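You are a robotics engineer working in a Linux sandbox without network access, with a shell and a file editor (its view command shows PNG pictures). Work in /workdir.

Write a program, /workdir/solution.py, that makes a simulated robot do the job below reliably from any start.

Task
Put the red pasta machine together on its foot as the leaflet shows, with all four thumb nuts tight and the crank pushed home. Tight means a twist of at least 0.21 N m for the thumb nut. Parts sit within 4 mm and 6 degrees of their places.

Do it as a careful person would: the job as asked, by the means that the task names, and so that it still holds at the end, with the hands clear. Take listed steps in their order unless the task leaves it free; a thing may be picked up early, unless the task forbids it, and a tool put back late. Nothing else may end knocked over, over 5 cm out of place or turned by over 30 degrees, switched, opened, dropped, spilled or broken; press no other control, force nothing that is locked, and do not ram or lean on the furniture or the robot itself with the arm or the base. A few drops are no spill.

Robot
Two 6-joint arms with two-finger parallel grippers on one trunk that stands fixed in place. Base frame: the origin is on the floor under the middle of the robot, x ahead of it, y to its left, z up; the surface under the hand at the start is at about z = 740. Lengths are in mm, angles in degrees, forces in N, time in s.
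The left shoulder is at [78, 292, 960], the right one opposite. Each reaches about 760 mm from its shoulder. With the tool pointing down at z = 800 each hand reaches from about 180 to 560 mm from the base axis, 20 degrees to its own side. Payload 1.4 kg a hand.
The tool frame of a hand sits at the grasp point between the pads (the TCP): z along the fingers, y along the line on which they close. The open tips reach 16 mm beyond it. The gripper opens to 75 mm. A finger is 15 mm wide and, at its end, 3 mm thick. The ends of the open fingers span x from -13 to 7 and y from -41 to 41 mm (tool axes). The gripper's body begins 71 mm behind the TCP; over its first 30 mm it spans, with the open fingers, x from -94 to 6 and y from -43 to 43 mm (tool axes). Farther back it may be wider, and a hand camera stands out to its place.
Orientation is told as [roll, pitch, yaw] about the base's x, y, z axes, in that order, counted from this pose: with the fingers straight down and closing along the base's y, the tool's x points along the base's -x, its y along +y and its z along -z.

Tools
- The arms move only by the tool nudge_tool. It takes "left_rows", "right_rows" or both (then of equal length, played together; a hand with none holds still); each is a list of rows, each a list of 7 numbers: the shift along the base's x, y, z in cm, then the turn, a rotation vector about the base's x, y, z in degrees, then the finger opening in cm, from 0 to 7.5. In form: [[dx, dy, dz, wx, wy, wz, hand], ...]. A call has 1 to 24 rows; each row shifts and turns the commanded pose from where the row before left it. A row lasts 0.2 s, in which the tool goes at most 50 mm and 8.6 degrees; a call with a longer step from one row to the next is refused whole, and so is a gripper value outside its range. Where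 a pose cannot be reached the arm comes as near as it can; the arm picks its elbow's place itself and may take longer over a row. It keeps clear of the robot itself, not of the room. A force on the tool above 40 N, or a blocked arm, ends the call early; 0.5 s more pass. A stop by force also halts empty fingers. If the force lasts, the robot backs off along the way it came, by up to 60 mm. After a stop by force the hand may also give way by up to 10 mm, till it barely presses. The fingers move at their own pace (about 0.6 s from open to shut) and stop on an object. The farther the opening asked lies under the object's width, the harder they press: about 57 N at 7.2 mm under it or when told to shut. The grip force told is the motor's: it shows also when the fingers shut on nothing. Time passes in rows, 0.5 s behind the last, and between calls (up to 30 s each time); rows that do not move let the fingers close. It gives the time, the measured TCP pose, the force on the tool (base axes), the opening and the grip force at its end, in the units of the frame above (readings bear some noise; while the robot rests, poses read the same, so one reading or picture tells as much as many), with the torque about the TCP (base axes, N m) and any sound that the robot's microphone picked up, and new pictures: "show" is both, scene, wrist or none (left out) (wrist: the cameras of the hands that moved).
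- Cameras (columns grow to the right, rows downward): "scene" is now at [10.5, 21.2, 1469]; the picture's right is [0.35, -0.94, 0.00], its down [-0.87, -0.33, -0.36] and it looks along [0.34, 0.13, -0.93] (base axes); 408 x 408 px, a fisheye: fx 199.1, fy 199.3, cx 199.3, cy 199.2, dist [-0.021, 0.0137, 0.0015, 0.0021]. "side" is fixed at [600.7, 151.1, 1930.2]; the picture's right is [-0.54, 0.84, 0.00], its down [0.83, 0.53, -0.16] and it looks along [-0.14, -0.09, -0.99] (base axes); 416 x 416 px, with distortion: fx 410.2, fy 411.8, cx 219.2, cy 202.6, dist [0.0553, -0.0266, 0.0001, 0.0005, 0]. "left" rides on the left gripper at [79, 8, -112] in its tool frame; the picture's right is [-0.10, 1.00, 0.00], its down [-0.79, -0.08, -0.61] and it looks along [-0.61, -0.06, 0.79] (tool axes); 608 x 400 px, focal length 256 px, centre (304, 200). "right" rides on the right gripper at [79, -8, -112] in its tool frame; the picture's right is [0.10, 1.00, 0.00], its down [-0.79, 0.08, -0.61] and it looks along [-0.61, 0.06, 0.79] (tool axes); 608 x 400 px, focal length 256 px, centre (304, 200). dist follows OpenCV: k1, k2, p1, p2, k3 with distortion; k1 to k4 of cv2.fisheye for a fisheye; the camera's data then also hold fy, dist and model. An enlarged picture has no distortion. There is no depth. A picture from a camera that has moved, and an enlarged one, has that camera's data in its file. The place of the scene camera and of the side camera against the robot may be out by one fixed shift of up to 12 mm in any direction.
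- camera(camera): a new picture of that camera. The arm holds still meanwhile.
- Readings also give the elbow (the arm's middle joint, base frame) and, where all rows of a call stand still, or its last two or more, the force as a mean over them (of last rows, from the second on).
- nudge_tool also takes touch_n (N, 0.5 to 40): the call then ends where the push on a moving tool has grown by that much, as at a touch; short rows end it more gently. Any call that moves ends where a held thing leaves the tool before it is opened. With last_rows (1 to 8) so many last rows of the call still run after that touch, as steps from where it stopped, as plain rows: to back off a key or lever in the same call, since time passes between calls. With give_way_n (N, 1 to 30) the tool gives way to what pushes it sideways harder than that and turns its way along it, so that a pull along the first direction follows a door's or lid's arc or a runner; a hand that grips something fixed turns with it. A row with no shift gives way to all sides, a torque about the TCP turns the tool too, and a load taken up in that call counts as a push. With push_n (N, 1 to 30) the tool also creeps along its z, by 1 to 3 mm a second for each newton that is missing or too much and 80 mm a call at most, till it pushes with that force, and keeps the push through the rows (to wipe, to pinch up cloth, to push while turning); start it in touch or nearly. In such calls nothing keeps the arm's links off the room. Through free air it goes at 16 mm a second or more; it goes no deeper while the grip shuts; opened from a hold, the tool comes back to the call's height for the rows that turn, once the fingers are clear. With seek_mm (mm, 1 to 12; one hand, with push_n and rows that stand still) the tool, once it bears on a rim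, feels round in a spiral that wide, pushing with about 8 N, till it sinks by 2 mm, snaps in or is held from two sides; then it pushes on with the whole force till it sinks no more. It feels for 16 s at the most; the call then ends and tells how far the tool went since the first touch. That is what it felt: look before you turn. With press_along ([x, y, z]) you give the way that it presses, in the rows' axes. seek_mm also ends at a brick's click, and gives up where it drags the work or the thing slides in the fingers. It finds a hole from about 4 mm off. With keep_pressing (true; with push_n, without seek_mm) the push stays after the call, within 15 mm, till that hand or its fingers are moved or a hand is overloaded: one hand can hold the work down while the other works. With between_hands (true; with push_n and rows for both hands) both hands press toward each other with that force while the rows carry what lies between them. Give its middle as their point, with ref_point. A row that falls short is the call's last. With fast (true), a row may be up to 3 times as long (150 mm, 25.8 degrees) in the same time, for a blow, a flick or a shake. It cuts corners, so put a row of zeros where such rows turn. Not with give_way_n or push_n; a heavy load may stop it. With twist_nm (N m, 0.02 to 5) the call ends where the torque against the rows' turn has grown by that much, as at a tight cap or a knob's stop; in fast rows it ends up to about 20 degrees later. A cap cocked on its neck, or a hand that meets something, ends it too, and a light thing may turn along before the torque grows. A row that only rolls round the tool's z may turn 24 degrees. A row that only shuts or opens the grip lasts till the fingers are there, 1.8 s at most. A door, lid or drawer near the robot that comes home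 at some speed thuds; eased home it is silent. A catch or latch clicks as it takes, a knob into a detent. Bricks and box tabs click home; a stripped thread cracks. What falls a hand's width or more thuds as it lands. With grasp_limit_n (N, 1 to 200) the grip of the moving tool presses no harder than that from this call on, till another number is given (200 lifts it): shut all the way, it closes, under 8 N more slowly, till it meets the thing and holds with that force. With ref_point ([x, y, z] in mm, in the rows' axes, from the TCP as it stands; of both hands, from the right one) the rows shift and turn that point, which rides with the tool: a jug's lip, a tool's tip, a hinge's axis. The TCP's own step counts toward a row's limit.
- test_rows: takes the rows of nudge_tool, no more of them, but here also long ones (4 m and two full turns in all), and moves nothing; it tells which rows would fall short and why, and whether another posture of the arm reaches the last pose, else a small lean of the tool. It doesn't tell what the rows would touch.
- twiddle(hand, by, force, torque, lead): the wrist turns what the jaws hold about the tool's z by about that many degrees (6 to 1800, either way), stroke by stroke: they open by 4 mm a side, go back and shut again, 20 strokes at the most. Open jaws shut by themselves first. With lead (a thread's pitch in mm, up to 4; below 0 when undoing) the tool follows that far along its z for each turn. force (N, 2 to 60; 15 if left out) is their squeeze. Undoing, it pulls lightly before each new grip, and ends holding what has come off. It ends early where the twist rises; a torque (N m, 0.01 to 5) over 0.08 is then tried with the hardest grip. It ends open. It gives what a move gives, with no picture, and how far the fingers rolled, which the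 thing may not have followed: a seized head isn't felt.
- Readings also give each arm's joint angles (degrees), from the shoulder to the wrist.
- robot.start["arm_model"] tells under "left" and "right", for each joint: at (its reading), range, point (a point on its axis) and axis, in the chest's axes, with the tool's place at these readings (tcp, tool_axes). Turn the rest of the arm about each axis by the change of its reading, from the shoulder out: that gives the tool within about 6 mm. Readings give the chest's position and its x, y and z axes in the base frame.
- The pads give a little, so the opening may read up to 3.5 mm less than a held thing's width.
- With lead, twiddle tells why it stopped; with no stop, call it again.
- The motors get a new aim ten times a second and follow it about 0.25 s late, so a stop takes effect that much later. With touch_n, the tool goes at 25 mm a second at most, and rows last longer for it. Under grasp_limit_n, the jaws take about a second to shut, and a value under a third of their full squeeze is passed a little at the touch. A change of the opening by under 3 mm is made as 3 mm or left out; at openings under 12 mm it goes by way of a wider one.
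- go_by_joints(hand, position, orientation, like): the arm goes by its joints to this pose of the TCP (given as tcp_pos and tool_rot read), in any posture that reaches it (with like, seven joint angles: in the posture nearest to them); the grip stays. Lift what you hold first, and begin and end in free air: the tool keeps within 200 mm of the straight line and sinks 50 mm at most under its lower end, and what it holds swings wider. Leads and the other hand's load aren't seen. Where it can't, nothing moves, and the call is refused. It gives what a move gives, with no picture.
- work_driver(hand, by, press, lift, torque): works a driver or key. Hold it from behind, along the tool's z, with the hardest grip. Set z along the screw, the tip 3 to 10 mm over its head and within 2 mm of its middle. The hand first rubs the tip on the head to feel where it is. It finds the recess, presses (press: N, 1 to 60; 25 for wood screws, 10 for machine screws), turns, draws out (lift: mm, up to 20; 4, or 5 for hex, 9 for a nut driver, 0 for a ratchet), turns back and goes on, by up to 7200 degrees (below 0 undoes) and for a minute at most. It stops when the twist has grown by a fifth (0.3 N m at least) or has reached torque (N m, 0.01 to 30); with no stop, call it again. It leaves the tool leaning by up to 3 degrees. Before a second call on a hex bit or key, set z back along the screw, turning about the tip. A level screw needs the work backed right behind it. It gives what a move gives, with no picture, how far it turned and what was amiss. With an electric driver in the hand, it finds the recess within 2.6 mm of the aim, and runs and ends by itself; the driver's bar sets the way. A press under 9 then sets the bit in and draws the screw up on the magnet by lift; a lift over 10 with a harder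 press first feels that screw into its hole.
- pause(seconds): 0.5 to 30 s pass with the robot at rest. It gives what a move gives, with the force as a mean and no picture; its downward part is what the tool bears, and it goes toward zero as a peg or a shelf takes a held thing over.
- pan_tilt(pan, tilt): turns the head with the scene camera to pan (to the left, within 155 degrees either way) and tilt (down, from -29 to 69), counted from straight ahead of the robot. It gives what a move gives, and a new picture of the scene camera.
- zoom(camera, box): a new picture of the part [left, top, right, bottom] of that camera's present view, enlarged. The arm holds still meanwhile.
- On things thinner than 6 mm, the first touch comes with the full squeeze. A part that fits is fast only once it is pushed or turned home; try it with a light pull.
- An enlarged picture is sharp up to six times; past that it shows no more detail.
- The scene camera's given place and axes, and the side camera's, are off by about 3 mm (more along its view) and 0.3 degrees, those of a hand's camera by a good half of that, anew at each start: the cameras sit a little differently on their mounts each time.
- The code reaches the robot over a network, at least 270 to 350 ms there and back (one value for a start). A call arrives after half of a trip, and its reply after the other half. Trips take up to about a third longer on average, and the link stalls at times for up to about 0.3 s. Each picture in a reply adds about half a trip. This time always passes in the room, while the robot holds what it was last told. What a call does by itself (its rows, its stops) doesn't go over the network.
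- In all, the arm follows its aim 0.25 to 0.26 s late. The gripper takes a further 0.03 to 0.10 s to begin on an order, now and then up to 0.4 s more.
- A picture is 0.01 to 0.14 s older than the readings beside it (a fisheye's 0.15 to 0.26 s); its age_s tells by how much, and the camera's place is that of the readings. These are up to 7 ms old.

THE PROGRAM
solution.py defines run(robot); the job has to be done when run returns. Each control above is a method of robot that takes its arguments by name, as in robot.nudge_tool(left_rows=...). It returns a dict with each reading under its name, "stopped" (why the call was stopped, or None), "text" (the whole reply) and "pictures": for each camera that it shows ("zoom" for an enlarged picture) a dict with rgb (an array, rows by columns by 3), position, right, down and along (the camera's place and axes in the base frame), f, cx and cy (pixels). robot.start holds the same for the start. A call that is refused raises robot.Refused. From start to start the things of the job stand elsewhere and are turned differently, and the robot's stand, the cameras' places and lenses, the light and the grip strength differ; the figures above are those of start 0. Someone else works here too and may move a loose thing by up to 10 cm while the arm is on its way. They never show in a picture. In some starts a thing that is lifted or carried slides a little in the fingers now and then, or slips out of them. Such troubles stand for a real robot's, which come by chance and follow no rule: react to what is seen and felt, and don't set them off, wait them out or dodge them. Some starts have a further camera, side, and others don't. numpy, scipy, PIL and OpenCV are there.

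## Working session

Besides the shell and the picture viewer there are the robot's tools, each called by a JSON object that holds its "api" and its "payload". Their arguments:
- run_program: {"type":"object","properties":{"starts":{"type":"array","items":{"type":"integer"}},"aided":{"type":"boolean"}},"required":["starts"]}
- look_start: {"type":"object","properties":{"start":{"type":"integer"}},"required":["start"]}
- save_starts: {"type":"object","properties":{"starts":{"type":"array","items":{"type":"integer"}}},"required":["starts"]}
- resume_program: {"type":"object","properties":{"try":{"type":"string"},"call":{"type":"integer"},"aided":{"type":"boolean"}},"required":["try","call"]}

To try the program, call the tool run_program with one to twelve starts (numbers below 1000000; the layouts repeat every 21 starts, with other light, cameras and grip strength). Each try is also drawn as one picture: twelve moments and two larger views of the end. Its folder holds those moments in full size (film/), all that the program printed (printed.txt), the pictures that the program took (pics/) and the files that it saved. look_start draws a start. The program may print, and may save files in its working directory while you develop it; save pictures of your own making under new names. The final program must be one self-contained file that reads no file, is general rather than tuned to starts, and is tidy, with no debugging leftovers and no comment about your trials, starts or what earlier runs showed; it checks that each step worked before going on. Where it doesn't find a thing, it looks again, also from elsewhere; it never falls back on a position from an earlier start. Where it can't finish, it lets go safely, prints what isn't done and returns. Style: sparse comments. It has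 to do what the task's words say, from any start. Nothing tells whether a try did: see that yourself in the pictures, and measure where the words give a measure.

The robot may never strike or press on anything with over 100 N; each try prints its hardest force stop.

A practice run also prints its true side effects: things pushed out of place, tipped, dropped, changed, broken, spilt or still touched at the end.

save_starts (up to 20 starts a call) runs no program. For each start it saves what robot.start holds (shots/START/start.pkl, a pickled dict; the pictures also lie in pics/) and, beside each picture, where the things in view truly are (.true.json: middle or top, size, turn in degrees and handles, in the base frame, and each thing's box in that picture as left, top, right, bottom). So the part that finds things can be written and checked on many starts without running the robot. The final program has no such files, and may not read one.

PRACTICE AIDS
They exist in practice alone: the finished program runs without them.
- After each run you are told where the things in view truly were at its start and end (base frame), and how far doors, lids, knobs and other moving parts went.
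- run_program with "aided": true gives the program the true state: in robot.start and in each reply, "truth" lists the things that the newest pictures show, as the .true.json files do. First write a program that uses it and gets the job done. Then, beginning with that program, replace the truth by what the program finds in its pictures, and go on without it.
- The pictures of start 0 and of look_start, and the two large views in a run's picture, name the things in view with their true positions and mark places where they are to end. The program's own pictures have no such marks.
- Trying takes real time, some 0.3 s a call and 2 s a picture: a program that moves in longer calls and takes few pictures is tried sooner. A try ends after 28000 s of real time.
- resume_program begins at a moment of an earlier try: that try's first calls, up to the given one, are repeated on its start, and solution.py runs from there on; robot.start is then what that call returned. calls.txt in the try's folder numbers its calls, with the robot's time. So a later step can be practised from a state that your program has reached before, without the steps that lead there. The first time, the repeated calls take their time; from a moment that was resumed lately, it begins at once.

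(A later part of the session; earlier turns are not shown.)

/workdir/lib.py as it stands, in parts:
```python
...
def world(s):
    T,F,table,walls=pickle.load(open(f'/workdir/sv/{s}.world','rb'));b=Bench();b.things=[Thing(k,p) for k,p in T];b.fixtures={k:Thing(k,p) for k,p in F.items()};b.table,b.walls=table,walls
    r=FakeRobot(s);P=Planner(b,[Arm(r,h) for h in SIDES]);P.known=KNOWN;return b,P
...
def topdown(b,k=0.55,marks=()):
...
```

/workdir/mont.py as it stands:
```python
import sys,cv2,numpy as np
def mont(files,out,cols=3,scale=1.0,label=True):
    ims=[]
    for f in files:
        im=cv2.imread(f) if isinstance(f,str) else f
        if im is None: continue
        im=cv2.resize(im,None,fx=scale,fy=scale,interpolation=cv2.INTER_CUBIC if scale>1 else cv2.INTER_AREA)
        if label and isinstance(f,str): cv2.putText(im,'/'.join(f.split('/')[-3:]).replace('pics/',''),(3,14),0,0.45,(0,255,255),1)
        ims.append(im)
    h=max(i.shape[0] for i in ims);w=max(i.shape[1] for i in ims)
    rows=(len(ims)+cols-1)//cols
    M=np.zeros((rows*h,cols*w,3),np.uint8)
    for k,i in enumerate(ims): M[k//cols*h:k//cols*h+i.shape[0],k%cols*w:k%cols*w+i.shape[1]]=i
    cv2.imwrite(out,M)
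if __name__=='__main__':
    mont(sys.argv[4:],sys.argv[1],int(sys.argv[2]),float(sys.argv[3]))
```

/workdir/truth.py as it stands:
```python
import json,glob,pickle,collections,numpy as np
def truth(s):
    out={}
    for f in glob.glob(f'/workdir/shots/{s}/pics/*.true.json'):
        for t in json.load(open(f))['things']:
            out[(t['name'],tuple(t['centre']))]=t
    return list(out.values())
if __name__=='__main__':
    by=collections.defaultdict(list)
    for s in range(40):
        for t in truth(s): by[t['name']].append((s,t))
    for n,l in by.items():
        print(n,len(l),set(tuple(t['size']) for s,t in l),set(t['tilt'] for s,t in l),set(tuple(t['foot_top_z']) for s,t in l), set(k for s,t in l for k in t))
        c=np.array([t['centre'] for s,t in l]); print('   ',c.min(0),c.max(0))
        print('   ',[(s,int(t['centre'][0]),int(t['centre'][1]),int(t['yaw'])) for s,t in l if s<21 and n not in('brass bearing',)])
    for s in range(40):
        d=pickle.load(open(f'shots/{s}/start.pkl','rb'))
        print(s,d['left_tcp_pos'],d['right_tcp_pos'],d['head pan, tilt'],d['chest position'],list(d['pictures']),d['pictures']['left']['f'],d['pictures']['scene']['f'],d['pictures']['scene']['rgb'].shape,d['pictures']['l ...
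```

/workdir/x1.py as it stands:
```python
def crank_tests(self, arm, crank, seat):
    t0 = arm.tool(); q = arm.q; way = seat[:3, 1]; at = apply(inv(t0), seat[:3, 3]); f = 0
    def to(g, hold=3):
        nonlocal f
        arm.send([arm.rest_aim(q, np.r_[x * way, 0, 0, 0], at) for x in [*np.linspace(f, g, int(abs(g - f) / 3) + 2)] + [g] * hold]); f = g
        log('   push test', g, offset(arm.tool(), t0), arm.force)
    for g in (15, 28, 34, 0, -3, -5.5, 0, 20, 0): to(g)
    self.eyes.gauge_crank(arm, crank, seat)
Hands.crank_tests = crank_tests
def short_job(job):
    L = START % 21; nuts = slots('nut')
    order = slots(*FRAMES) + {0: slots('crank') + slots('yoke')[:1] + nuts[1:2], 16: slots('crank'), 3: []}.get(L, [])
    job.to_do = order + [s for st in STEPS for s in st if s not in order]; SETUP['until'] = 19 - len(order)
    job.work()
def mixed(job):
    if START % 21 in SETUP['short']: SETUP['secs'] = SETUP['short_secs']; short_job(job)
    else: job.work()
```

```bash
cd /workdir; export OMP_NUM_THREADS=1 OPENBLAS_NUM_THREADS=1; (python t_fetch.py 0 1 2 3 4 5 6 7 8 9 10 > /tmp/a.txt 2>&1 & python t_fetch.py 11 12 13 14 15 16 17 18 19 20 > /tmp/b.txt 2>&1; wait); cat /tmp/a.txt /tmp/b.txt | cut -c1-420; cat > t_top.py <<'E'
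from lib import *
ims=[]
for s in map(int,sys.argv[1:]):
    b,P=world(s);im=topdown(b,0.38);cv2.putText(im,'L%d'%s,(4,16),0,0.6,(255,255,255),1);ims.append(im)
while len(ims)%3: ims.append(ims[0]*0)
cv2.imwrite('v/a.png',np.vstack([np.hstack(ims[i:i+3]) for i in range(0,len(ims),3)]))
E
```

```text
== drag nut left [637.63  73.   748.5 ] [ 15 -45   0] cost 48.6
== drag nut right [652.63  28.   748.5 ] [-30 -75   0] cost 31.7
L0 moves 26 41s: drag nut(637,73) l lean 38 by 15,-45; drag nut(652,28) r lean 47 by -30,-75
L1 moves 23 17s: 
== drag nut right [ 775.91 -307.61  748.5 ] [-120    0    0] cost 21.5
L2 moves 28 39s: ~crank frame(686,-537) r c36 45>45; ~scraper(485,-206) r c14 45>45; ~yoke(397,431) l c10 15>0 SLANT -14,0; drag nut(775,-307) r lean 57 by -120,0; ~crank(518,-571) r c13 18>18
== drag nut right [ 733.1  -496.52  748.49] [-120   60    0] cost 16.4
L3 moves 26 21s: ~bearing(715,469) l c17 36>18 SLANT 29,19; drag nut(733,-496) r lean 51 by -120,60
L4 moves 24 19s: 
== drag nut right [ 749.56 -383.32  748.5 ] [-120    0    0] cost 15.5
L5 moves 24 14s: ~scraper(742,-165) r c25 36>18 SLANT -29,20; ~dial frame(717,-43) r c22 49>36 SLANT -29,20; drag nut(749,-383) r lean 48 by -120,0
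L6 moves 25 37s: ~scraper(693,-169) r c18 29>0 SLANT -29,0; ~yoke(491,490) l c10 15>0 SLANT -14,0
== drag nut right [747.23 -37.27 748.5 ] [-30 -30   0] cost 29.1
== drag nut right [717.23 -67.27 748.5 ] [-120  -90    0] cost 18.7
L7 moves 28 30s: drag nut(747,-37) r lean 62 by -30,-30; drag nut(717,-67) r lean 54 by -120,-90; ~scraper(649,-383) r c14 17>9 SLANT 14,0
== drag nut right [625.22  12.72 748.5 ] [ 15 -15   0] cost 47.2
== drag nut left [640.22  -2.28 748.5 ] [ 30 -30   0] cost 33.9
== drag chute left [406.24  25.5  757.86] [-30 -30   0] cost 12.5
L8 moves 28 40s: drag nut(625,12) r lean 40 by 15,-15; drag nut(640,-2) l lean 45 by 30,-30; ~nut(670,-32) r c24 45>45; drag chute(406,25) l lean 0 by -30,-30; ~scraper(469,-264) r c13 4>0
== drag nut right [ 774.33 -364.32  748.5 ] [-120    0    0] cost 21.8
== drag nut right [ 756.68 -451.85  748.49] [-120    0    0] cost 21.5
L9 moves 24 14s: ~scraper(643,-154) r c20 19>9 SLANT -14,19; drag nut(774,-364) r lean 57 by -120,0; drag nut(756,-451) r lean 54 by -120,0
== drag chute right [ 674.39 -144.91  757.76] [  45 -120    0] cost 47.5
== drag chute right [ 719.39 -264.91  757.76] [-90 -30   0] cost 17.8
L10 moves 28 29s: drag chute(674,-144) r lean 40 by 45,-120; drag chute(719,-264) r lean 38 by -90,-30
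== drag nut right [ 747.87 -448.27  748.5 ] [-120   30    0] cost 16.7
L11 moves 23 25s: ~yoke(599,531) l c11 31>27 SLANT -14,0; drag nut(747,-448) r lean 51 by -120,30
== drag nut left [714.59  18.08 748.5 ] [-30 -45   0] cost 33.7
== drag nut right [684.59 -26.92 748.5 ] [-90 -90   0] cost 17.5
L12 moves 27 27s: drag nut(714,18) l lean 51 by -30,-45; drag nut(684,-26) r lean 57 by -90,-90; ~dial frame(512,172) l c18 45>45
L13 moves 23 19s: ~crank frame(701,-207) r c17 45>45
== drag nut right [ 769.91 -426.75  748.5 ] [-120    0    0] cost 22.5
L14 moves 24 17s: ~crank frame(693,-256) r c16 45>45; drag nut(769,-426) r lean 57 by -120,0
== drag nut right [ 729.02 -420.08  748.49] [-120    0    0] cost 14.2
L15 moves 26 29s: ~crank frame(742,-22) r c19 54>54 SLANT 0,-20; ~yoke(463,510) l c10 15>0 SLANT -14,0; drag nut(729,-420) r lean 44 by -120,0
== drag nut right [619.4  -41.61 748.5 ] [  0 -60   0] cost 20.1
L16 moves 26 25s: drag nut(619,-41) r lean 44 by 0,-60; ~dial frame(664,43) l c16 41>36 SLANT 14,-19; ~crank frame(753,-101) r c23 48>18 SLANT 41,20; ~chute(399,97) l c15 9>9; ~yoke(536,558) l c10 18>9 SLANT -14,0
L17 moves 25 20s: ~scraper(692,-70) r c23 47>45 SLANT -29,-20; ~dial frame(721,5) r c23 45>45 SLANT 0,40
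== drag scraper right [732.36   1.18 747.49] [-30   0   0] cost 67.4
== drag nut right [ 730.72 -496.65  748.49] [-120   60    0] cost 16.2
L18 moves 25 23s: drag scraper(732,1) r lean 66 by -30,0; ~scraper(702,1) r c40 43>9 SLANT -42,0; drag nut(730,-496) r lean 51 by -120,60
== drag nut right [ 774.3 -346.7  748.5] [-120    0    0] cost 21.6
L19 moves 25 25s: ~crank frame(572,-419) r c15 45>45; drag nut(774,-346) r lean 57 by -120,0
L20 moves 23 15s: ~crank frame(634,14) l c21 63>63
```

```bash
cd /workdir; python t_top.py 0 7 8 10 12 16 18 9 3; cat src/b_shapes.py | grep -n "class Shape" -A42
```

```text
49:class Shape:
50-    """Convex pieces with points sampled along their outer edges."""
51-
52-    def __init__(self, pieces, lines=(), step=2.5):
53-        self.pieces = pieces
54-        corners = np.vstack([p.corners for p in pieces])
55-        self.low, self.high = corners.min(0), corners.max(0)
56-        self.middle, self.radius = (self.low + self.high) / 2, norm(self.high - self.low) / 2
57-        self.corners, self.materials = corners, np.unique([p.material for p in pieces])
58-        rows = []
59-        for drawn, edges in [(0, p.edges) for p in pieces] + [(1, lines)]:
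60-            for a, b, n1, n2 in edges:
61-                n = int(np.ceil(norm(b - a) / step))
62-                rows += [np.r_[a + (b - a) * (i + 0.5) / n, unit(b - a), n1, n2, drawn, norm(b - a) / n]
63-                         for i in range(n)]
64-        rows = np.array(rows)
65-        at, tangent, n1, drawn = rows[:, :3], rows[:, 3:6], rows[:, 6:9], rows[:, 12] > 0
66-        around = np.radians(np.arange(16) * 22.5 + 11.25)[:, None, None]
67-        probes = at + 0.15 * (n1 * np.cos(around) + np.cross(tangent, n1) * np.sin(around))
68-        filled = (self.distance(probes) < 0).sum(0)
69-        self.crease = drawn | (filled > 8) | (np.sum(n1 * rows[:, 9:12], 1) < 0.85)
70-        keep = drawn | (filled < 15) & ((filled != 8) | ~self.crease)
71-        rows, self.crease = rows[keep], self.crease[keep]
72-        self.at, self.tangent, self.n1, self.n2 = (rows[:, i:i + 3] for i in (0, 3, 6, 9))
73-        self.length = rows[:, 13]
74-
75-    def distance(self, points):
76-        return np.min([p.distance(points) for p in self.pieces], 0)
77-
78-    def cast(self, origin, rays):
79-        """How far each ray runs till it meets the shape, and the material there."""
80-        depth, material = np.full(len(rays), np.inf), np.full(len(rays), ANY)
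81-        rays = np.where(np.abs(rays) < 1e-9, 1e-9, rays)
82-        for p in self.pieces:
83-            a, b = (p.low - origin) / rays, (p.high - origin) / rays
84-            near = np.flatnonzero(np.minimum(a, b).max(1).clip(0) <= np.maximum(a, b).min(1))
85-            if len(near):
86-                slope = rays[near] @ p.normals.T
87-                t = (p.levels - p.normals @ origin) / np.where(np.abs(slope) < 1e-12, 1e-12, slope)
88-                enter, leave = np.where(slope < 0, t, 0).max(1), np.where(slope >= 0, t, np.inf).min(1)
89-                hit = (enter < leave) & (enter < depth[near])
90-                depth[near[hit]], material[near[hit]] = enter[hit], p.material
91-        return depth, material
```

View /workdir/v/a.png

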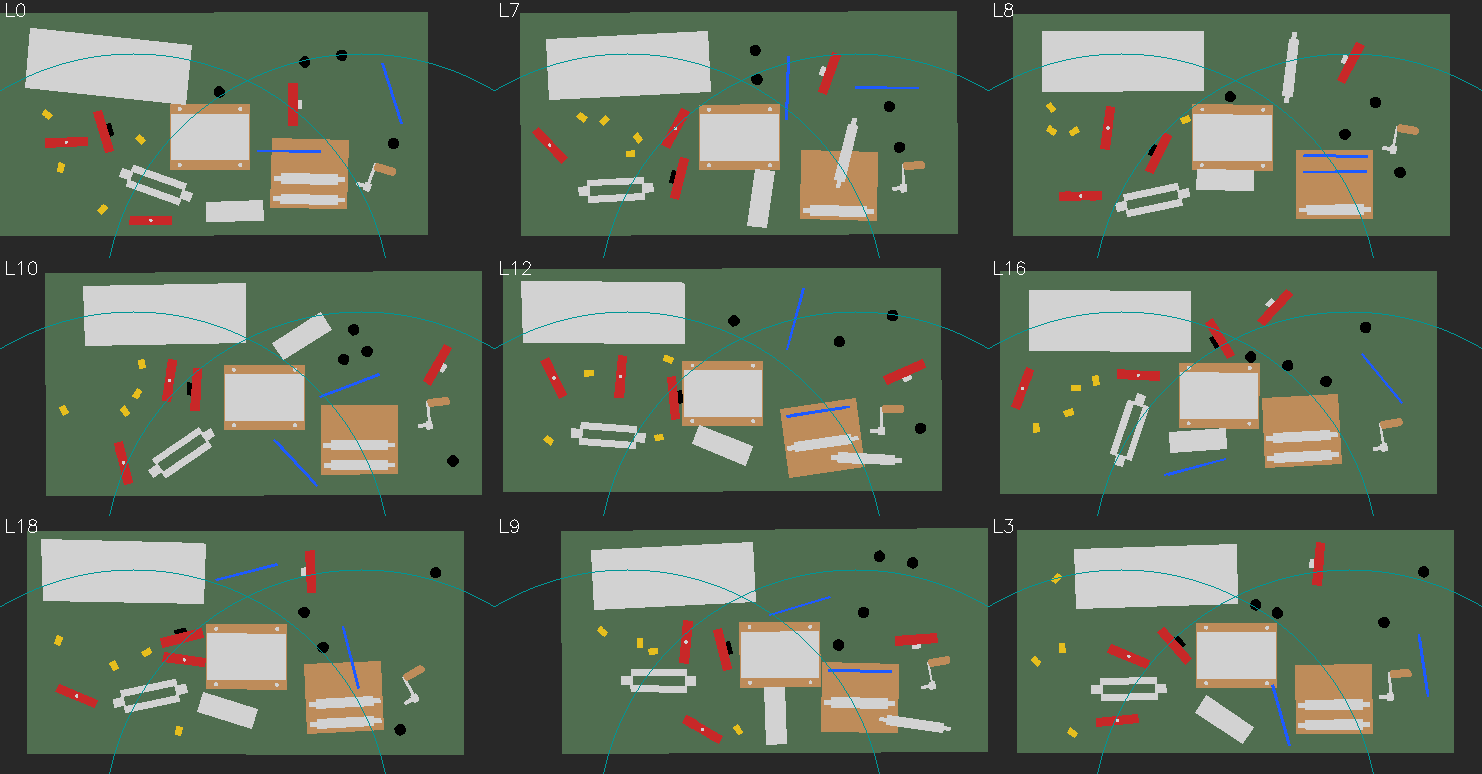

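```bash
cd /workdir && wc -l src/* dev.py x1.py && cat src/g_plan.py
```

```text
   101 src/a_math.py
    92 src/b_shapes.py
   119 src/c_parts.py
   341 src/d_arm.py
   247 src/e_view.py
   261 src/f_bench.py
   580 src/g_plan.py
   276 src/h_eyes.py
   442 src/i_hands.py
   183 src/j_job.py
   100 dev.py
    17 x1.py
  2759 total


# ---------------------------------------------------------------- grasps

PINCH = np.array([-1.0, 0.0, 9.0])
LENS, GAZE = np.array([79.0, 0.0, -112.0]), np.array([-0.61, 0.0, 0.79])
HANDLE = np.array([0.0, -30.0, -58.4])
X, Y, Z = EYE


def finger_balls():
    """Balls that fill a finger: centre, radius and the margin to keep."""
    balls = []
    for z in (14.5, 11.5, 8, 4, -1, -7, -14, -23, -34, -46, -58):
        far, inner, outer = (np.interp(-z, -FINGER[:, 0], FINGER[:, i]) for i in (1, 2, 3))
        r = (outer - inner) / 2
        count = int((FINGER_EDGE - far - 2 * r) / (1.6 * r + 2)) + 2
        balls += [(x, inner + r, z, r, 0.04 * (14.5 - z)) for x in np.linspace(far + r, FINGER_EDGE - r, count)]
    return np.array(balls)


FINGER_BALLS = finger_balls()
# Link, centre and radius with the margin to keep.
ARM_BALLS = np.array([(6, x, y, -77, 17) for x in np.linspace(-83, -5, 5) for y in np.linspace(-34, 34, 5)]
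                     + [(6, -44, 0, z, 36) for z in (-105, -130, -155)] + [(6, -84, 0, -95, 20), (6, 85, 0, -120, 24)]
                     + [(6, x, 0, -122, 13) for x in (0, 18, 36, 54)]
                     + [(4, 0, 0, 0, 46), (3, 70, 0, -74, 50), (3, 60, 0, -30, 48), (3, 0, 0, 0, 50), (2, 0, 0, 0, 55)]
                     + [(2, x, 0, 60, 48) for x in (40, 90, 140, 190)] + [(1, 0, 0, z, 52) for z in (80, 140, 200)], float)


def carried(places, points):
    """Points as each of an array of poses carries them."""
    return np.einsum('nij,kj->nki', places[:, :3, :3], points, optimize=True) + places[:, None, :3, 3]


def finger_centres(tools, widths):
    sides = [carried(tools, FINGER_BALLS[:, :3] * (1, s, 1)) + (s * widths / 2 * tools[:, :3, 1].T).T[:, None] for s in BOTH]
    return np.concatenate(sides, 1)


def sites(kind):
    """Where a part can be pinched: point, closing axis, width, cost, and whether that serves only to fetch it."""
    def signed(*values):
        return sorted({s * v for v in values for s in BOTH})

    def around(point, axis, width, cost, step=15, rough=False):
        return [(point, rot(axis * a) @ X, width, cost, rough) for a in range(0, 180, step)]

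    if kind in FRAMES:
        return ([((x, 0, z), Y, 22, abs(x) / 12 + (z > 50), abs(x) > 35) for x in signed(0, 16, 30, 47) for z in (54, 47)]
                + [((x, 0, 31), Y, 22, 4, True) for x in signed(47)]
                + [((0, 19, 30), X, 32 if kind == 'dial frame' else 22, 5, True), ((0, -2, 31), Z, 62, 5, False)])
    if kind == 'chute':
        return [((0, y, z), X, 52, abs(y) / 12 + z - 9, abs(y) > 45) for y in signed(0, 20, 40, 58) for z in (8, 9.5, 11)]
    if kind == 'scraper':
        return ([((0, y, z), X, 4, abs(y) / 20 + z / 3 - 3, abs(y) > 50) for y in signed(0, 20, 40, 66) for z in (10, 12)]
                + [((x, y, 7.5), Z, 15, 5, False) for x in signed(3) for y in signed(0, 40)])
    if kind == 'bearing':
        return ([((x, 0, z), Y, 14, 1.5 * (x == 0) + z / 4 - 5, False) for x in signed(0, 6.5) for z in (21, 24)]
                + [((0, 0, z), X, 23, 2, False) for z in (12, 22)] + [((0, 0, 6), Y, 14, 2, False), ((0, 0, 15), Z, 30, 4, True)])
    if kind == 'roller':
        return [s for y in signed(0, 14, 35, 62) for s in around((0, y, 0), Y, 25, abs(y) / 7, 12, abs(y) > 20)]
    if kind == 'yoke':
        return ([((x, 0, 24.5), Y, 22, abs(x) / 12, abs(x) > 35) for x in signed(0, 16, 30, 47)]
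                + [((x, 0, 26.4), Z, 11, 5, False) for x in signed(14)])
    if kind == 'nut':
        return around((0, 0, 12), Z, 27.5, 0) + [((0, 0, 8.5), Z, 17, 3, True)]
    if kind == 'hopper':
        return ([((0, y, z), Y, 3.2, 1, False) for y in signed(71.7) for z in (24, 28)]
                + [((0, y, 33), X, 58.8, 1 + abs(y) / 20, False) for y in signed(0, 25, 50)]
                + [((s * 25.2, y, 28), ry(s * 20) @ X, 2.6, 3 + abs(y) / 25, False) for s in BOTH for y in signed(0, 40)])
    return (around((0, -9, 0), Y, 20, 2, 15, True) + around(HANDLE, Y, 19.2, 1, 10) + around(HANDLE - 16 * Y, Y, 19.2, 2, 10)
            + [((0, -7.5, z), Y, 4.7, 2, True) for z in (-20, -32)])


class Grasps:
    """Tool poses in a part's frame that pinch it without touching it elsewhere."""

    def __init__(self, kind):
        rows = []
        for point, axis, width, cost, rough in sites(kind):
            first = unit(np.cross(axis, Z if abs(axis[2]) < 0.999 else Y))
            backs = (0,) if kind == 'chute' else (0, 3)
            for along, y, back in itertools.product([rot(axis * a) @ first for a in range(0, 360, 9)], (axis, -axis), backs):
                turn = np.c_[np.cross(y, along), y, along]
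                rows.append((pose(turn, point - turn @ PINCH - back * along), width, cost + back / 2, rough))
        tools, widths, costs, rough = map(np.array, zip(*rows))
        free = (SHAPES[kind].distance(finger_centres(tools, widths + 4)) > np.tile(FINGER_BALLS[:, 3], 2) + 0.3).all(1)
        near = ARM_BALLS[ARM_BALLS[:, 0] == 6]
        free &= (SHAPES[kind].distance(carried(tools, near[:, 1:4])) > near[:, 4]).all(1)
        if kind == 'scraper':
            ends = carried(np.linalg.inv(tools), np.array([(0, -83, 7), (0, 83, 7)])) - LENS
            costs = costs + 4 * ~((unit(ends) @ GAZE > 0.82) & (ends[..., 0] > -70)).any(1)
        self.tools, self.widths, self.costs, self.rough = tools[free], widths[free], costs[free], rough[free]
        self.grips, self.spans = self.tools, self.widths

    def slanted(self, shape, reached):
        """The same grips, taken at a slant: the part turns as the pads close on it."""
        angles = np.array([(a, b) for a in (0, -15, 15, -29, 29, -42, 42) for b in (0, -20, 20, -40, 40) if 0 < np.hypot(a, b) < 52])
        tools = self.tools[:, None] @ np.array([nudged(np.eye(4), (0, 0, 0, a, 0, b), PINCH) for a, b in angles])
        i, j = np.nonzero(reached(tools))
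        tools, spans, caught = tools[i, j], np.full(len(i), np.inf), np.zeros((len(i), 2), bool)
        pads = np.tile((FINGER_BALLS[:, 2] < 10) & (FINGER_BALLS[:, 2] > -8), 2)
        for extra in np.arange(44, -8, -4):
            gaps = shape.distance(finger_centres(tools, (self.widths[i] + extra).clip(0))) - np.tile(FINGER_BALLS[:, 3], 2)
            spans = np.where((gaps.min(1) > -0.3) & ((extra == 44) | (spans == self.widths[i] + extra + 4)), self.widths[i] + extra, spans)
            caught |= (pads & (gaps < -0.5)).reshape(len(i), 2, len(FINGER_BALLS)).any(2)
        good = caught.all(1) & (spans < 68)
        other, i, j = copy.copy(self), i[good], j[good]
        other.tools, other.spans, other.grips, other.widths = tools[good], spans[good], self.tools[i], self.widths[i]
        other.costs, other.rough = self.costs[i] + 2 + (norm(angles[j] * (1, 0.7), axis=1) / 13) ** 2, np.ones(len(i), bool)
        return other


def way_out(tools):
    """The steepest way up that keeps the fingers in their planes."""
    y = tools[..., :3, 1]
    return unit(UP - y * y[..., 2:] - 0.05 * tools[..., :3, 2])


def raised(tools, by):
    tools = tools.copy()
    tools[..., :3, 3] += by
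    return tools


# ---------------------------------------------------------------- planning

ROOMY, HOVER, OTHER_ARM = 10.0, 45.0, 265.0
PARK = np.array([-8.0, -25, 108, 75, 90, 0])
ALOFT = np.array([-6.0, -25, 100, 25, 90, 0])


class Target:
    """A pose to bring a part to, from so far along a direction; the hand may have to shift on from there."""

    def __init__(self, place, cost=0.0, entry=30.0, way=UP, seat=None, turned=False, onward=None):
        self.place, self.cost, self.entry, self.way = place, cost, entry, way
        self.seat, self.final, self.turned, self.onward = seat, seat is not None, turned, onward

    def gate(self):
        return shifted(self.place, (self.entry - 14) * self.way)

    def adopt(self, place, axis):
        """Takes over how a part is turned about an axis round which it looks the same."""
        turn = pose(rot(axis * (rotvec(inv(self.place) @ place) @ axis)))
        self.place, self.seat = self.place @ turn, self.seat @ turn


class Move:
    """A pinch, told in the part's frame, and where the part goes with it."""

    def __init__(self, arm, grasps, index, gap, target, cost):
        self.arm, self.gap, self.target, self.cost = arm, gap, target, cost
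        self.tool, self.grip, self.rough = grasps.tools[index], grasps.grips[index], grasps.rough[index]
        self.width, self.span = grasps.widths[index], grasps.spans[index]


def stroke_costs(wrist, reached):
    """The cost of a short stroke from each of the evenly turned poses along the last axis, going clockwise."""
    free, steps = reached, 0
    for k in range(1, 11):
        free = free & np.roll(reached & (np.abs(wrist - np.roll(wrist, -1, -1)) < 60), k, -1)
        steps = steps + free
    return np.where(steps >= 3, 0.6 * (10 - steps), np.inf)


class Planner:
    def __init__(self, bench, arms):
        self.bench, self.arms, self.known = bench, arms, {}

    def grasps(self, kind):
            self.known[kind] = Grasps(kind)
        return self.known[kind]

    def clearance(self, centres, radii, but=(), cap=ROOMY, table=True):
        """The least gap, up to cap, between each row of balls and the room."""
        points, radii = centres.reshape(-1, 3), np.broadcast_to(radii, centres.shape[:2]).ravel()
        above = points[:, 2] - TABLE_Z - radii
        gaps = np.minimum(cap, above + np.minimum(3, 3 * above + 2)) if table else np.full(len(points), float(cap))
        for normal, level in self.bench.walls:
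            gaps = np.minimum(gaps, level - 5 - points @ normal - radii)
        x, y, z = points.T.copy()
        for shape, place in self.bench.bodies(but) + [(TRUNK, np.eye(4))]:
            corners = apply(place, shape.corners)
            low, high, reach = corners.min(0), corners.max(0), radii + cap
            i = np.flatnonzero((z - reach < high[2]) & (y - reach < high[1]) & (y + reach > low[1]))
            i = i[(x[i] - reach[i] < high[0]) & (x[i] + reach[i] > low[0])]
            local = apply(inv(place), points[i])
            for piece in shape.pieces if len(i) else []:
                j = np.flatnonzero(np.maximum(piece.low - local, local - piece.high).max(1) < reach[i])
                gaps[i[j]] = np.minimum(gaps[i[j]], piece.distance(local[j]) - radii[i[j]])
        return gaps.reshape(centres.shape[:2]).min(1)

    def arm_clearance(self, arm, q, widths, but=(), cap=ROOMY, load=None):
        """The same for an arm in each of the postures q, its fingers at each of the widths, with a load in its hand."""
        links = arm.links(q)
        centres = [carried(links[k], ARM_BALLS[ARM_BALLS[:, 0] == k, 1:4]) for k in (6, 4, 3, 2, 1)]
        centres += [finger_centres(links[6], w + np.zeros(len(q))) for w in widths]
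        radii = np.r_[ARM_BALLS[:, 4], np.tile(FINGER_BALLS[:, 3] + FINGER_BALLS[:, 4], 2 * len(widths))]
        if load is not None:
            centres, radii = centres + [carried(links[6], load)], np.r_[radii, np.full(len(load), 2.0)]
        centres = np.concatenate(centres, 1)
        return np.minimum(self.clearance(centres, radii, but, cap), (centres[..., 1] * arm.side - radii).min(1) + OTHER_ARM)

    def route(self, arm, goal, opening):
        """The corners of a way through joint space that keeps clear of the room."""
        held = [arm.held] if arm.held else []
        load = apply(arm.in_hand, arm.held.shape.at[::len(arm.held.shape.at) // 90]) if held else None
        widths, nodes = {arm.width, max(opening, arm.width)}, [arm.q, goal]
        for q in nodes[:2]:
            tool = arm.tool(q)
            back = unit((arm.tool(PARK)[:3, 3] - tool[:3, 3]) * (1, 1, 0))
            options = [arm.joints(shifted(tool, up * UP + pull * back)) for up, pull in ((45, 0), (100, 15), (160, 70))]
            options += [q - (0, a, 0, 0, 0, 0) for a in (7, 18)] + [np.r_[q[0], PARK[1:k], q[k:]] for k in (4, 6)]
            nodes += [option for option in options if slack(option) > 2]
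        nodes = np.array(nodes + [PARK])
        ends = arm.tool(nodes[:2])[:, :3, 3]
        rooms = self.arm_clearance(arm, nodes[:2], widths, held, 28, load)
        costs = norm((nodes[:, None] - nodes) * (8, 8, 7, 6, 5, 5), axis=2) / 40 + 3
        checked = set()
        while True:
            before, way = dijkstra(costs, indices=1, return_predecessors=True)[1], [0]
            while way[-1] != 1:
                way.append(before[way[-1]])
            fresh = {tuple(sorted(edge)) for edge in zip(way, way[1:])} - checked
            if not fresh:
                return nodes[way[1:]]
            for a, b in fresh:
                path = np.array(arm.sweep(nodes[a], nodes[b], 14))
                away = norm(arm.tool(path)[:, None, :3, 3] - ends, axis=2)
                lack = (rooms - 2 + 0.25 * away).min(1).clip(None, 28) - self.arm_clearance(arm, path, widths, held, 28, load)
                costs[a, b] = costs[b, a] = costs[a, b] + 3 * lack.max().clip(0)
            checked |= fresh

    def strain(self, arm, tools, away, elbow=30, least=2.5):
        """Postures for tool poses, and how awkward they are there and a way off; inf out of reach."""
        q, off = arm.joints(tools), arm.joints(raised(tools, away))
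        spare = np.minimum(slack(q), slack(off) + 1)
        with np.errstate(invalid='ignore'):
            cost = ((14 - spare).clip(0) / 3 + (50 - q[..., 2]).clip(0) / 10 + (np.abs(q[..., 4] - 90) / 50) ** 4
                    + (np.degrees(np.arccos(-tools[..., 2, 2].clip(-1, 1))) / 36) ** 2)
            return q, np.where((spare > least) & (np.abs(q[..., 4] - 90) < 76) & (q[..., 2] > elbow), cost, np.inf)

    def unseen(self, thing, point, tools):
        """For each tool pose, whether something hides a point of a part from the hand's camera."""
        return depth_along(self.bench.bodies([thing]), point, unit(carried(tools, LENS[None])[:, 0] - point)) < 150

    def picks(self, arm, thing, place, grasps, among):
        """The cost of each of these grasps on a part at a place, and how far the fingers may stand off it."""
        tools, widths = place @ grasps.tools[among], grasps.spans[among]
        q, cost = self.strain(arm, tools, HOVER * way_out(tools))
        gaps, i = np.zeros(len(among)), np.flatnonzero(np.isfinite(cost))
        if len(i):
            room = self.arm_clearance(arm, q[i], [widths[i], widths[i] + 6], [thing], 6)
            cost[i] += np.where(room > 0.5, 5 / room.clip(0.5), np.inf)
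            i = i[room > 0.5]
            gaps[i] = 3
        if len(i):
            tips = finger_centres(tools[i], np.minimum(widths[i] + 18, 75))
            wide = self.clearance(tips, np.tile(FINGER_BALLS[:, 3], 2), [thing], 3, False) > 2.5
< truncated lines 277-354 >
...     room = np.where(self.bench.on_table(points, 15).all(1), self.clearance(points, 0, [thing], 45, False), 0)
        room[(self.bench.floor(points) > TABLE_Z).any(1)] = 0
        room = np.minimum(room, self.bench.foot.shape.distance(apply(inv(self.bench.foot.place), points)).min(1) / 1.6)
        places, room = places[room > 14], room[room > 14]
        chosen = np.argsort(-room - 35 * RANDOM.random(len(room)))
        return [Target(places[i], 60 / room[i]) for i in chosen[:count * 4]]

    def finishing_costs(self, thing, goals, spots):
        """What it would cost to take a part from each spot to its goal, going by reach alone at the spot."""
        grasps, places = self.grasps(thing.kind), np.array([s.place for s in spots])
        best = np.full(len(spots), np.inf)
        for arm in self.arms:
            among = np.flatnonzero(~grasps.rough)
            costs = self.drops(arm, thing, grasps.tools[among], grasps.widths[among], grasps.costs[among], goals, 30, 0, 1000).min(1)
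            i = np.argsort(costs)[:min(np.isfinite(costs).sum(), 150)]
            if len(i):
                tools = places[:, None] @ grasps.tools[among[i]]
                low = carried(tools.reshape(-1, 4, 4), LOWEST)[..., 2].min(1).reshape(tools.shape[:2]) < TABLE_Z + 0.7
                best = np.minimum(best, (self.strain(arm, tools, HOVER * UP)[1] + costs[i] + np.where(low, np.inf, 0)).min(1))
        return best

    def waystations(self, thing, goals):
        """Spots to set a part down at, each with what it would still cost from there."""
        nearest = nearest_rest(thing)
        spots = self.spots(thing, [RESTS[thing.kind][0]] + [nearest] * (nearest is not RESTS[thing.kind][0]))
        left = self.finishing_costs(thing, goals, spots) if spots else np.array([])
        good = np.array([s.place for s, cost in zip(spots, left) if np.isfinite(cost)])
        for spot, cost in zip(spots, left):
            if np.isinf(cost):
                apart = (3 - np.einsum('nij,ij->n', good[:, :3, :3], spot.place[:3, :3])
                         + norm(good[:, :3, 3] - spot.place[:3, 3], axis=1) / 150).min() if len(good) else 0
                cost = 25 + 3 * apart
            spot.cost += cost
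        return spots

    def stroke(self, nut):
        """The arm and the tool poses of the longest stroke that turns a nut clockwise on its stud."""
        best = (0, None, None)
        for arm, tilt in itertools.product(self.arms, range(-54, 55, 9)):
            turns = [rz(a) @ ry(tilt) @ DOWN for a in range(0, -720, -6)]
            tools = np.array([pose(turn, apply(nut.place, (0, 0, 12)) - turn @ PINCH) for turn in turns])
            q, cost = self.strain(arm, tools, -10 * UP, 40, 8)
            free = np.isfinite(cost)
            if free.any():
                free[free] = self.arm_clearance(arm, q[free], [28, 48], [nut], 6) > 0.5
            first = 0
            for i in np.flatnonzero(free):
                first = first if i and free[i - 1] and np.abs(q[i] - q[i - 1]).max() < 25 else i
                start = max(first, i - 32)
                worth = (i - start) / (1 + cost[start:i + 1].mean() / 12)
                best = max(best, (worth, arm, tools[start:i + 1]), key=lambda b: b[0])
        if not best[0]:
            raise Trouble('the nut cannot be turned')
        return best[1:]

    def pushing_grip(self, crank, seat):
        """The arm and the grip on the crank's hub with which it is best pushed in."""
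        grasps, push, best = self.grasps('crank'), np.r_[seat[:3, 1], 0, 0, 0], (np.inf, None, None)
        among = np.flatnonzero(norm(carried(grasps.tools, PINCH[None])[:, 0, ::2], axis=1) < 4)
        for arm in self.arms:
            costs = self.picks(arm, crank, seat, grasps, among)[0] / 3 + crank.shunned(arm, grasps.tools[among])
            for i in np.flatnonzero(np.isfinite(costs)):
                q = arm.joints(seat @ grasps.tools[among[i]])
                cost = costs[i] + 100 * np.abs(torques(arm.side, q, seat[:3, 3], push)[3:]).max() + (16 - slack(q)).clip(0)
                best = min(best, (cost, arm, grasps.tools[among[i]]), key=lambda b: b[0])
        if best[1] is None:
            raise Trouble('the crank cannot be pushed')
        return best[1:]

    def plan(self, thing, goals, aside=False):
        """The next move for a part: to its goal or, where that is out of reach or awkward, to a better place."""
        grasps = self.grasps(thing.kind)
        options = self.pickable(thing, grasps, thing.place)
        direct = None if aside else self.best_move(thing, grasps, options, goals)
        if direct and direct.cost < 13 + 6 * (thing.moves + (thing.kind == 'crank')):
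            return direct
        moves, tiers = [direct], [(grasps, options)]
        if min((costs[0] for _, costs, _ in options.values()), default=np.inf) > 14 and thing.kind not in ROUND:
            grasps = grasps.slanted(thing.shape, lambda tools: self.within_reach(thing.place @ tools))
            tiers.append((grasps, self.pickable(thing, grasps, thing.place)))
        spots = any(options for _, options in tiers) and self.waystations(thing, goals)
        moves += [self.best_move(thing, grasps, options, spots, 120) for grasps, options in tiers if spots]
        return min(filter(None, moves), key=lambda move: move.cost + move.target.final * (3 - 6 * thing.moves), default=None)

    def within_reach(self, tools):
        low = carried(tools.reshape(-1, 4, 4), LOWEST)[..., 2].min(1).reshape(tools.shape[:-2]) < TABLE_Z
        return ~low & np.any([np.isfinite(self.strain(arm, tools, HOVER * UP)[1]) for arm in self.arms], 0)

    def slide_room(self, thing, shifts):
        points = apply(thing.place, thing.shape.at[::len(thing.shape.at) // 60]) + shifts[:, None]
        return np.where(self.bench.on_table(points, 20).all(1), self.clearance(points, 0, [thing], 40, False), -np.inf)

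    def slides(self, thing):
        """Ways over the table to where a part is easier to pinch, best first: a cost and the shifts along each."""
        shifts = np.mgrid[-210:121:15, -270:271:15, :1].reshape(3, -1).T
        start, room = np.argmin(norm(shifts, axis=1)), self.slide_room(thing, shifts)
        free, toll, apart = room > min(4, room[start] - 0.5), 1 + 15 / room.clip(1), norm(shifts[:, None] - shifts, axis=2)
        far, before = dijkstra((apart < 22) * np.outer(free, free) * apart * (toll + toll[:, None]) / 60, indices=start,
                               return_predecessors=True)
        x, y, _ = (thing.middle() + shifts).T
        least, rated = far + 20 / room.clip(2) + (np.hypot(x - 60, np.abs(y) - 300) - 560).clip(0) / 12, []
        ends = [i for i in np.argsort(least) if np.isfinite(least[i]) and i != start and not (shifts[i] % 30).any()]
        for end in ends[:120]:
            if sum(cost < least[end] + 8 for cost, _ in rated) > 2:
                break
            way = [end]
            while way[-1] != start:
                way.append(before[way[-1]])
            rated.append((least[end] + 1.5 * self.hardship(thing, shifted(thing.place, shifts[end])), shifts[way[::-1]]))
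        return sorted((r for r in rated if np.isfinite(r[0])), key=lambda r: r[0])

    def drag(self, thing):
        """How to begin sliding a part to a better place: cost, arm, tool pose at the touch, and shift."""
        best, place = (np.inf, None, None, None), thing.place
        for cost, way in self.slides(thing)[:8]:
            touches, at = [], 0
            while at < len(way) - 1 and cost < best[0]:
                thing.place, options = shifted(place, way[at]), []
                for to in sorted({min(at + k, len(way) - 1) for k in (8, 5, 3, 2, 1)}, reverse=True):
                    if not options or min(o[0] for o in options) > 16:
                        options.append((*self.touch(thing, way[to] - way[at]), to))
                *touch, at = min(options, key=lambda o: o[0] - o[4])
                cost, touches = cost + 3 + touch[0], touches + [touch]
            thing.place = place
            if cost < best[0]:
                best = (cost, *touches[0][1:])
        return best

    def touch(self, thing, shift):
        """How to slide a part straight along under the shut fingers."""
        shape, middle, way, best = thing.shape, thing.middle(), unit(shift), (np.inf, None, None, shift)
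        room = self.slide_room(thing, np.linspace(0, 1, 15)[:, None] * shift)
        if room.min() < min(3, room[0] - 1):
            return best
        half = (shape.high - shape.low) / 2 * (np.abs(thing.place[2, :3]) < 0.7)
        sizes = [np.linspace(-h + 6, h - 6, 2 * int(min(h / 12, 2)) + 1) if h > 14 else [0] for h in half]
        tops, options = apply(thing.place, shape.middle + np.array(list(itertools.product(*sizes)))), []
        if thing.kind == 'nut':
            tops = [middle + 6 * rz(a) @ way for a in (180, 120, -120, 60, -60)]
        for top in tops:
            under = [depth_along([thing.body()], top + 100 * UP + a * way, -UP[None])[0] for a in (0, 1)]
            if np.isfinite(under).all():
                cost = norm(np.cross(top - middle, way)) / 6 + max(0, (middle - top) @ way - 6) / 8 + 12 * max(0, under[1] - under[0])
                options.append((cost, top + (100 - under[0]) * UP))
        for (cost, point), arm in itertools.product(sorted(options, key=lambda o: o[0]), self.arms):
            if cost + 4 < best[0]:
                strain, tool = self.fingertip(arm, thing, point, shift)
                best = min(best, (cost + strain, arm, tool, shift), key=lambda b: b[0])
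        return best

    def fingertip(self, arm, thing, point, shift):
        """The best way for an arm to hold its shut fingers on a point and on along a shift, and its cost."""
        heading = np.degrees(np.arctan2(point[1] - 300 * arm.side, point[0] - 60))
        turns = rz(heading) @ FINGERTIP_TURNS
        corners = np.einsum('nij,kj->nki', turns, [(x, y, 16) for x in (-6, 6) for y in (-2.8, 2.8)])
        weights = np.exp(-corners[..., 2:] + corners[..., 2:].min(1, keepdims=True))
        tools = np.tile(np.eye(4), (len(turns), 1, 1))
        tools[:, :3, :3], tools[:, :3, 3] = turns, point - np.sum(corners * weights, 1) / weights.sum(1)
        cost = np.maximum(*[self.strain(arm, raised(tools, at), 38 * UP, 26, 2)[1] for at in (0 * shift, shift)])
        i = np.argsort(cost)[:min(np.isfinite(cost).sum(), 300)]
        room = np.full(len(i), 6.0)
        for at, but in [(share * shift, [thing]) for share in (0, 1, 0.5, 0.25, 0.75)] + [(8 * UP, [])]:
            if len(i):
                room = np.minimum(room, self.arm_clearance(arm, arm.joints(raised(tools[i], at)), [0], but, 6))
                i, room = i[room > 0.5], room[room > 0.5]
        cost = cost[i] + 8 / room + 5 * self.unseen(thing, point, raised(tools[i], 20 * UP))
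        return (cost.min(), tools[i[np.argmin(cost)]]) if len(i) else (np.inf, None)


FINGERTIP_TURNS = np.array([ry(-lean) @ rx(roll) @ rz(spin) @ DOWN for lean in [0, 12, 22, 31, *range(38, 66, 3)]
                            for roll in range(-36, 37, 12) for spin in range(-110, 111, 20)])
RANDOM = np.random.default_rng(1)
# The corners of the hand that can be lowest.
LOWEST = np.array([(6, 0, 16), (-6, 0, 16), (-25, 0, -5), (-65, 0, -38), (-100, 0, -62), (110, 0, -105)], float)


# ---------------------------------------------------------------- the leaflet's steps

# Per part: how far from its seat it meets narrow places, with how much it feels along x and y at each,
# and how closely it has to be aimed at the first.
GATES = {'dial frame': ({STUD_TOP: (1, 1)}, (1.2, 1.2, 1, 2, 2, 1.5)), 'crank frame': ({STUD_TOP: (1, 1)}, (1.2, 1.2, 1, 2, 2, 1.5)),
         'chute': ({62: (0.4, 1), 4: (1, 0.4)}, (2, 1.0, 1, 2.5, 3, 1.2)),
         'scraper': ({22: (1, 0.4), 12: (0.5, 1)}, (1.1, 1.2, 1, 0.7, 4, 0.5)),
         'bearing': ({10: (1, 1)}, (1.0, 1.0, 1, 2.5, 2.5, 1.5)),
         'roller': ({18: (1, 0.6), 6.4: (0.4, 1)}, (1.3, 1.0, 1, 1.5, 8, 0.8)),
         'yoke': ({41.5: (1, 1)}, (1.2, 1.2, 1, 2, 2, 1.5)), 'nut': ({9.5: (1, 1)}, (0.8, 0.8, 1, 2.5, 2.5, 20)),
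         'hopper': ({9: (1, 1)}, (1.3, 1.3, 1, 1.5, 3, 0.9)), 'crank': ({21.4: (1, 1)}, (1.2, 1, 1.2, 2, 10, 2))}


ROUND = {'nut': Z, 'roller': Y, 'crank': Y}


def misfit(thing, seat):
    """How far a part is from its seat; 1 is as far as may be."""
    off = offset(inv(seat) @ thing.place, np.eye(4))
    off[3:] *= 1 - ROUND.get(thing.kind, 0)
    return max(norm(thing.middle() - apply(seat, thing.shape.middle)) / 3.2, norm(off[3:]) / 5)


def lead_ins(kind):
    """Ways into a close fit, told at its gate: the pose to land in, then stages of pose, sideways wrench and rows.

    Held askew, the part dips a corner in, and is pushed along till the walls line it up."""
    def dipped(turn, corner, at):
        return pose(turn, at - turn @ corner)

    ways = []
    for a, b in itertools.product(BOTH, BOTH) if kind == 'bearing' else ():
        first = dipped(ry(4.5 * a) @ rx(-6.5 * b), (11.5 * a, 7 * b, 0), (9.9 * a, 5.4 * b, -1.3))
        push = np.array([2.4 * a, 2.4 * b, 0, 0, 0, 0])
        ways.append((first, [(shifted(first, (2 * a, 2 * b, -2.5)), push, 9), (pose(EYE, -5 * UP), push / 2, 5)]))
    for a in BOTH if kind == 'scraper' else ():
        first, push = dipped(ry(22 * a), (2 * a, 0, 0), (0, 0, -0.5)), np.array([2.0 * a, 0, 0, 0, 0, 0])
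        ways.append((first, [(shifted(first, (1.5 * a, 0, -3)), push, 7), (pose(EYE, (0.5 * a, 0, -5)), push / 2, 8)]))
    return ways


def goals_for(kind, seat):
    """The poses in which a part sits right, or from which it drops or swings into its seat."""
    entry = max(GATES[kind][0]) + 14
    if kind == 'crank':
        turned = {a: seat @ pose(ry(a)) for a in range(-110, 111, 10)}
        return [Target(place, abs(a) / 14, entry, -seat[:3, 1], place,
                       onward=apply(turned[np.clip(a, -30, 30)], HANDLE) - apply(place, HANDLE)) for a, place in turned.items()]
    turns = [rz(a) for a in range(0, 360, 15 if kind == 'nut' else PERIOD.get(kind, 360))]
    if kind == 'roller':
        turns = [turn @ ry(a) for turn in turns for a in range(-60, 61, 12)]
    drops = {'chute': (0, 2, 4, 6), 'roller': (0, 6, 12)}.get(kind, (0,))
    return [Target(seat @ pose(turn, drop * UP), drop / 3, entry - drop, UP, seat @ pose(turn), kind == 'nut')
            for turn in turns for drop in drops]


STEPS = [[('dial frame', (0, STUD_Y, 0), 0), ('crank frame', (0, -STUD_Y, 0), 180)],
         [('chute', (0, 0, 0), 0)],
         [('scraper', (a * ROLLER_X, 0, 40), 0) for a in (1, -1)],
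         [('bearing', (a * ROLLER_X, b * STUD_Y, 52), 0) for a in (1, -1) for b in BOTH],
         [('roller', (a * ROLLER_X, 0, 68.1), 0) for a in (1, -1)],
         [('yoke', (0, b * STUD_Y, FRAME_TOP), 0) for b in BOTH],
         [('nut', (a * STUD_X, b * STUD_Y, YOKE_TOP), 0) for a in (1, -1) for b in BOTH],
         [('hopper', (0, 0, YOKE_TOP - 8.2), 0)],
         [('crank', (0, -110, 30), 0)]]
```

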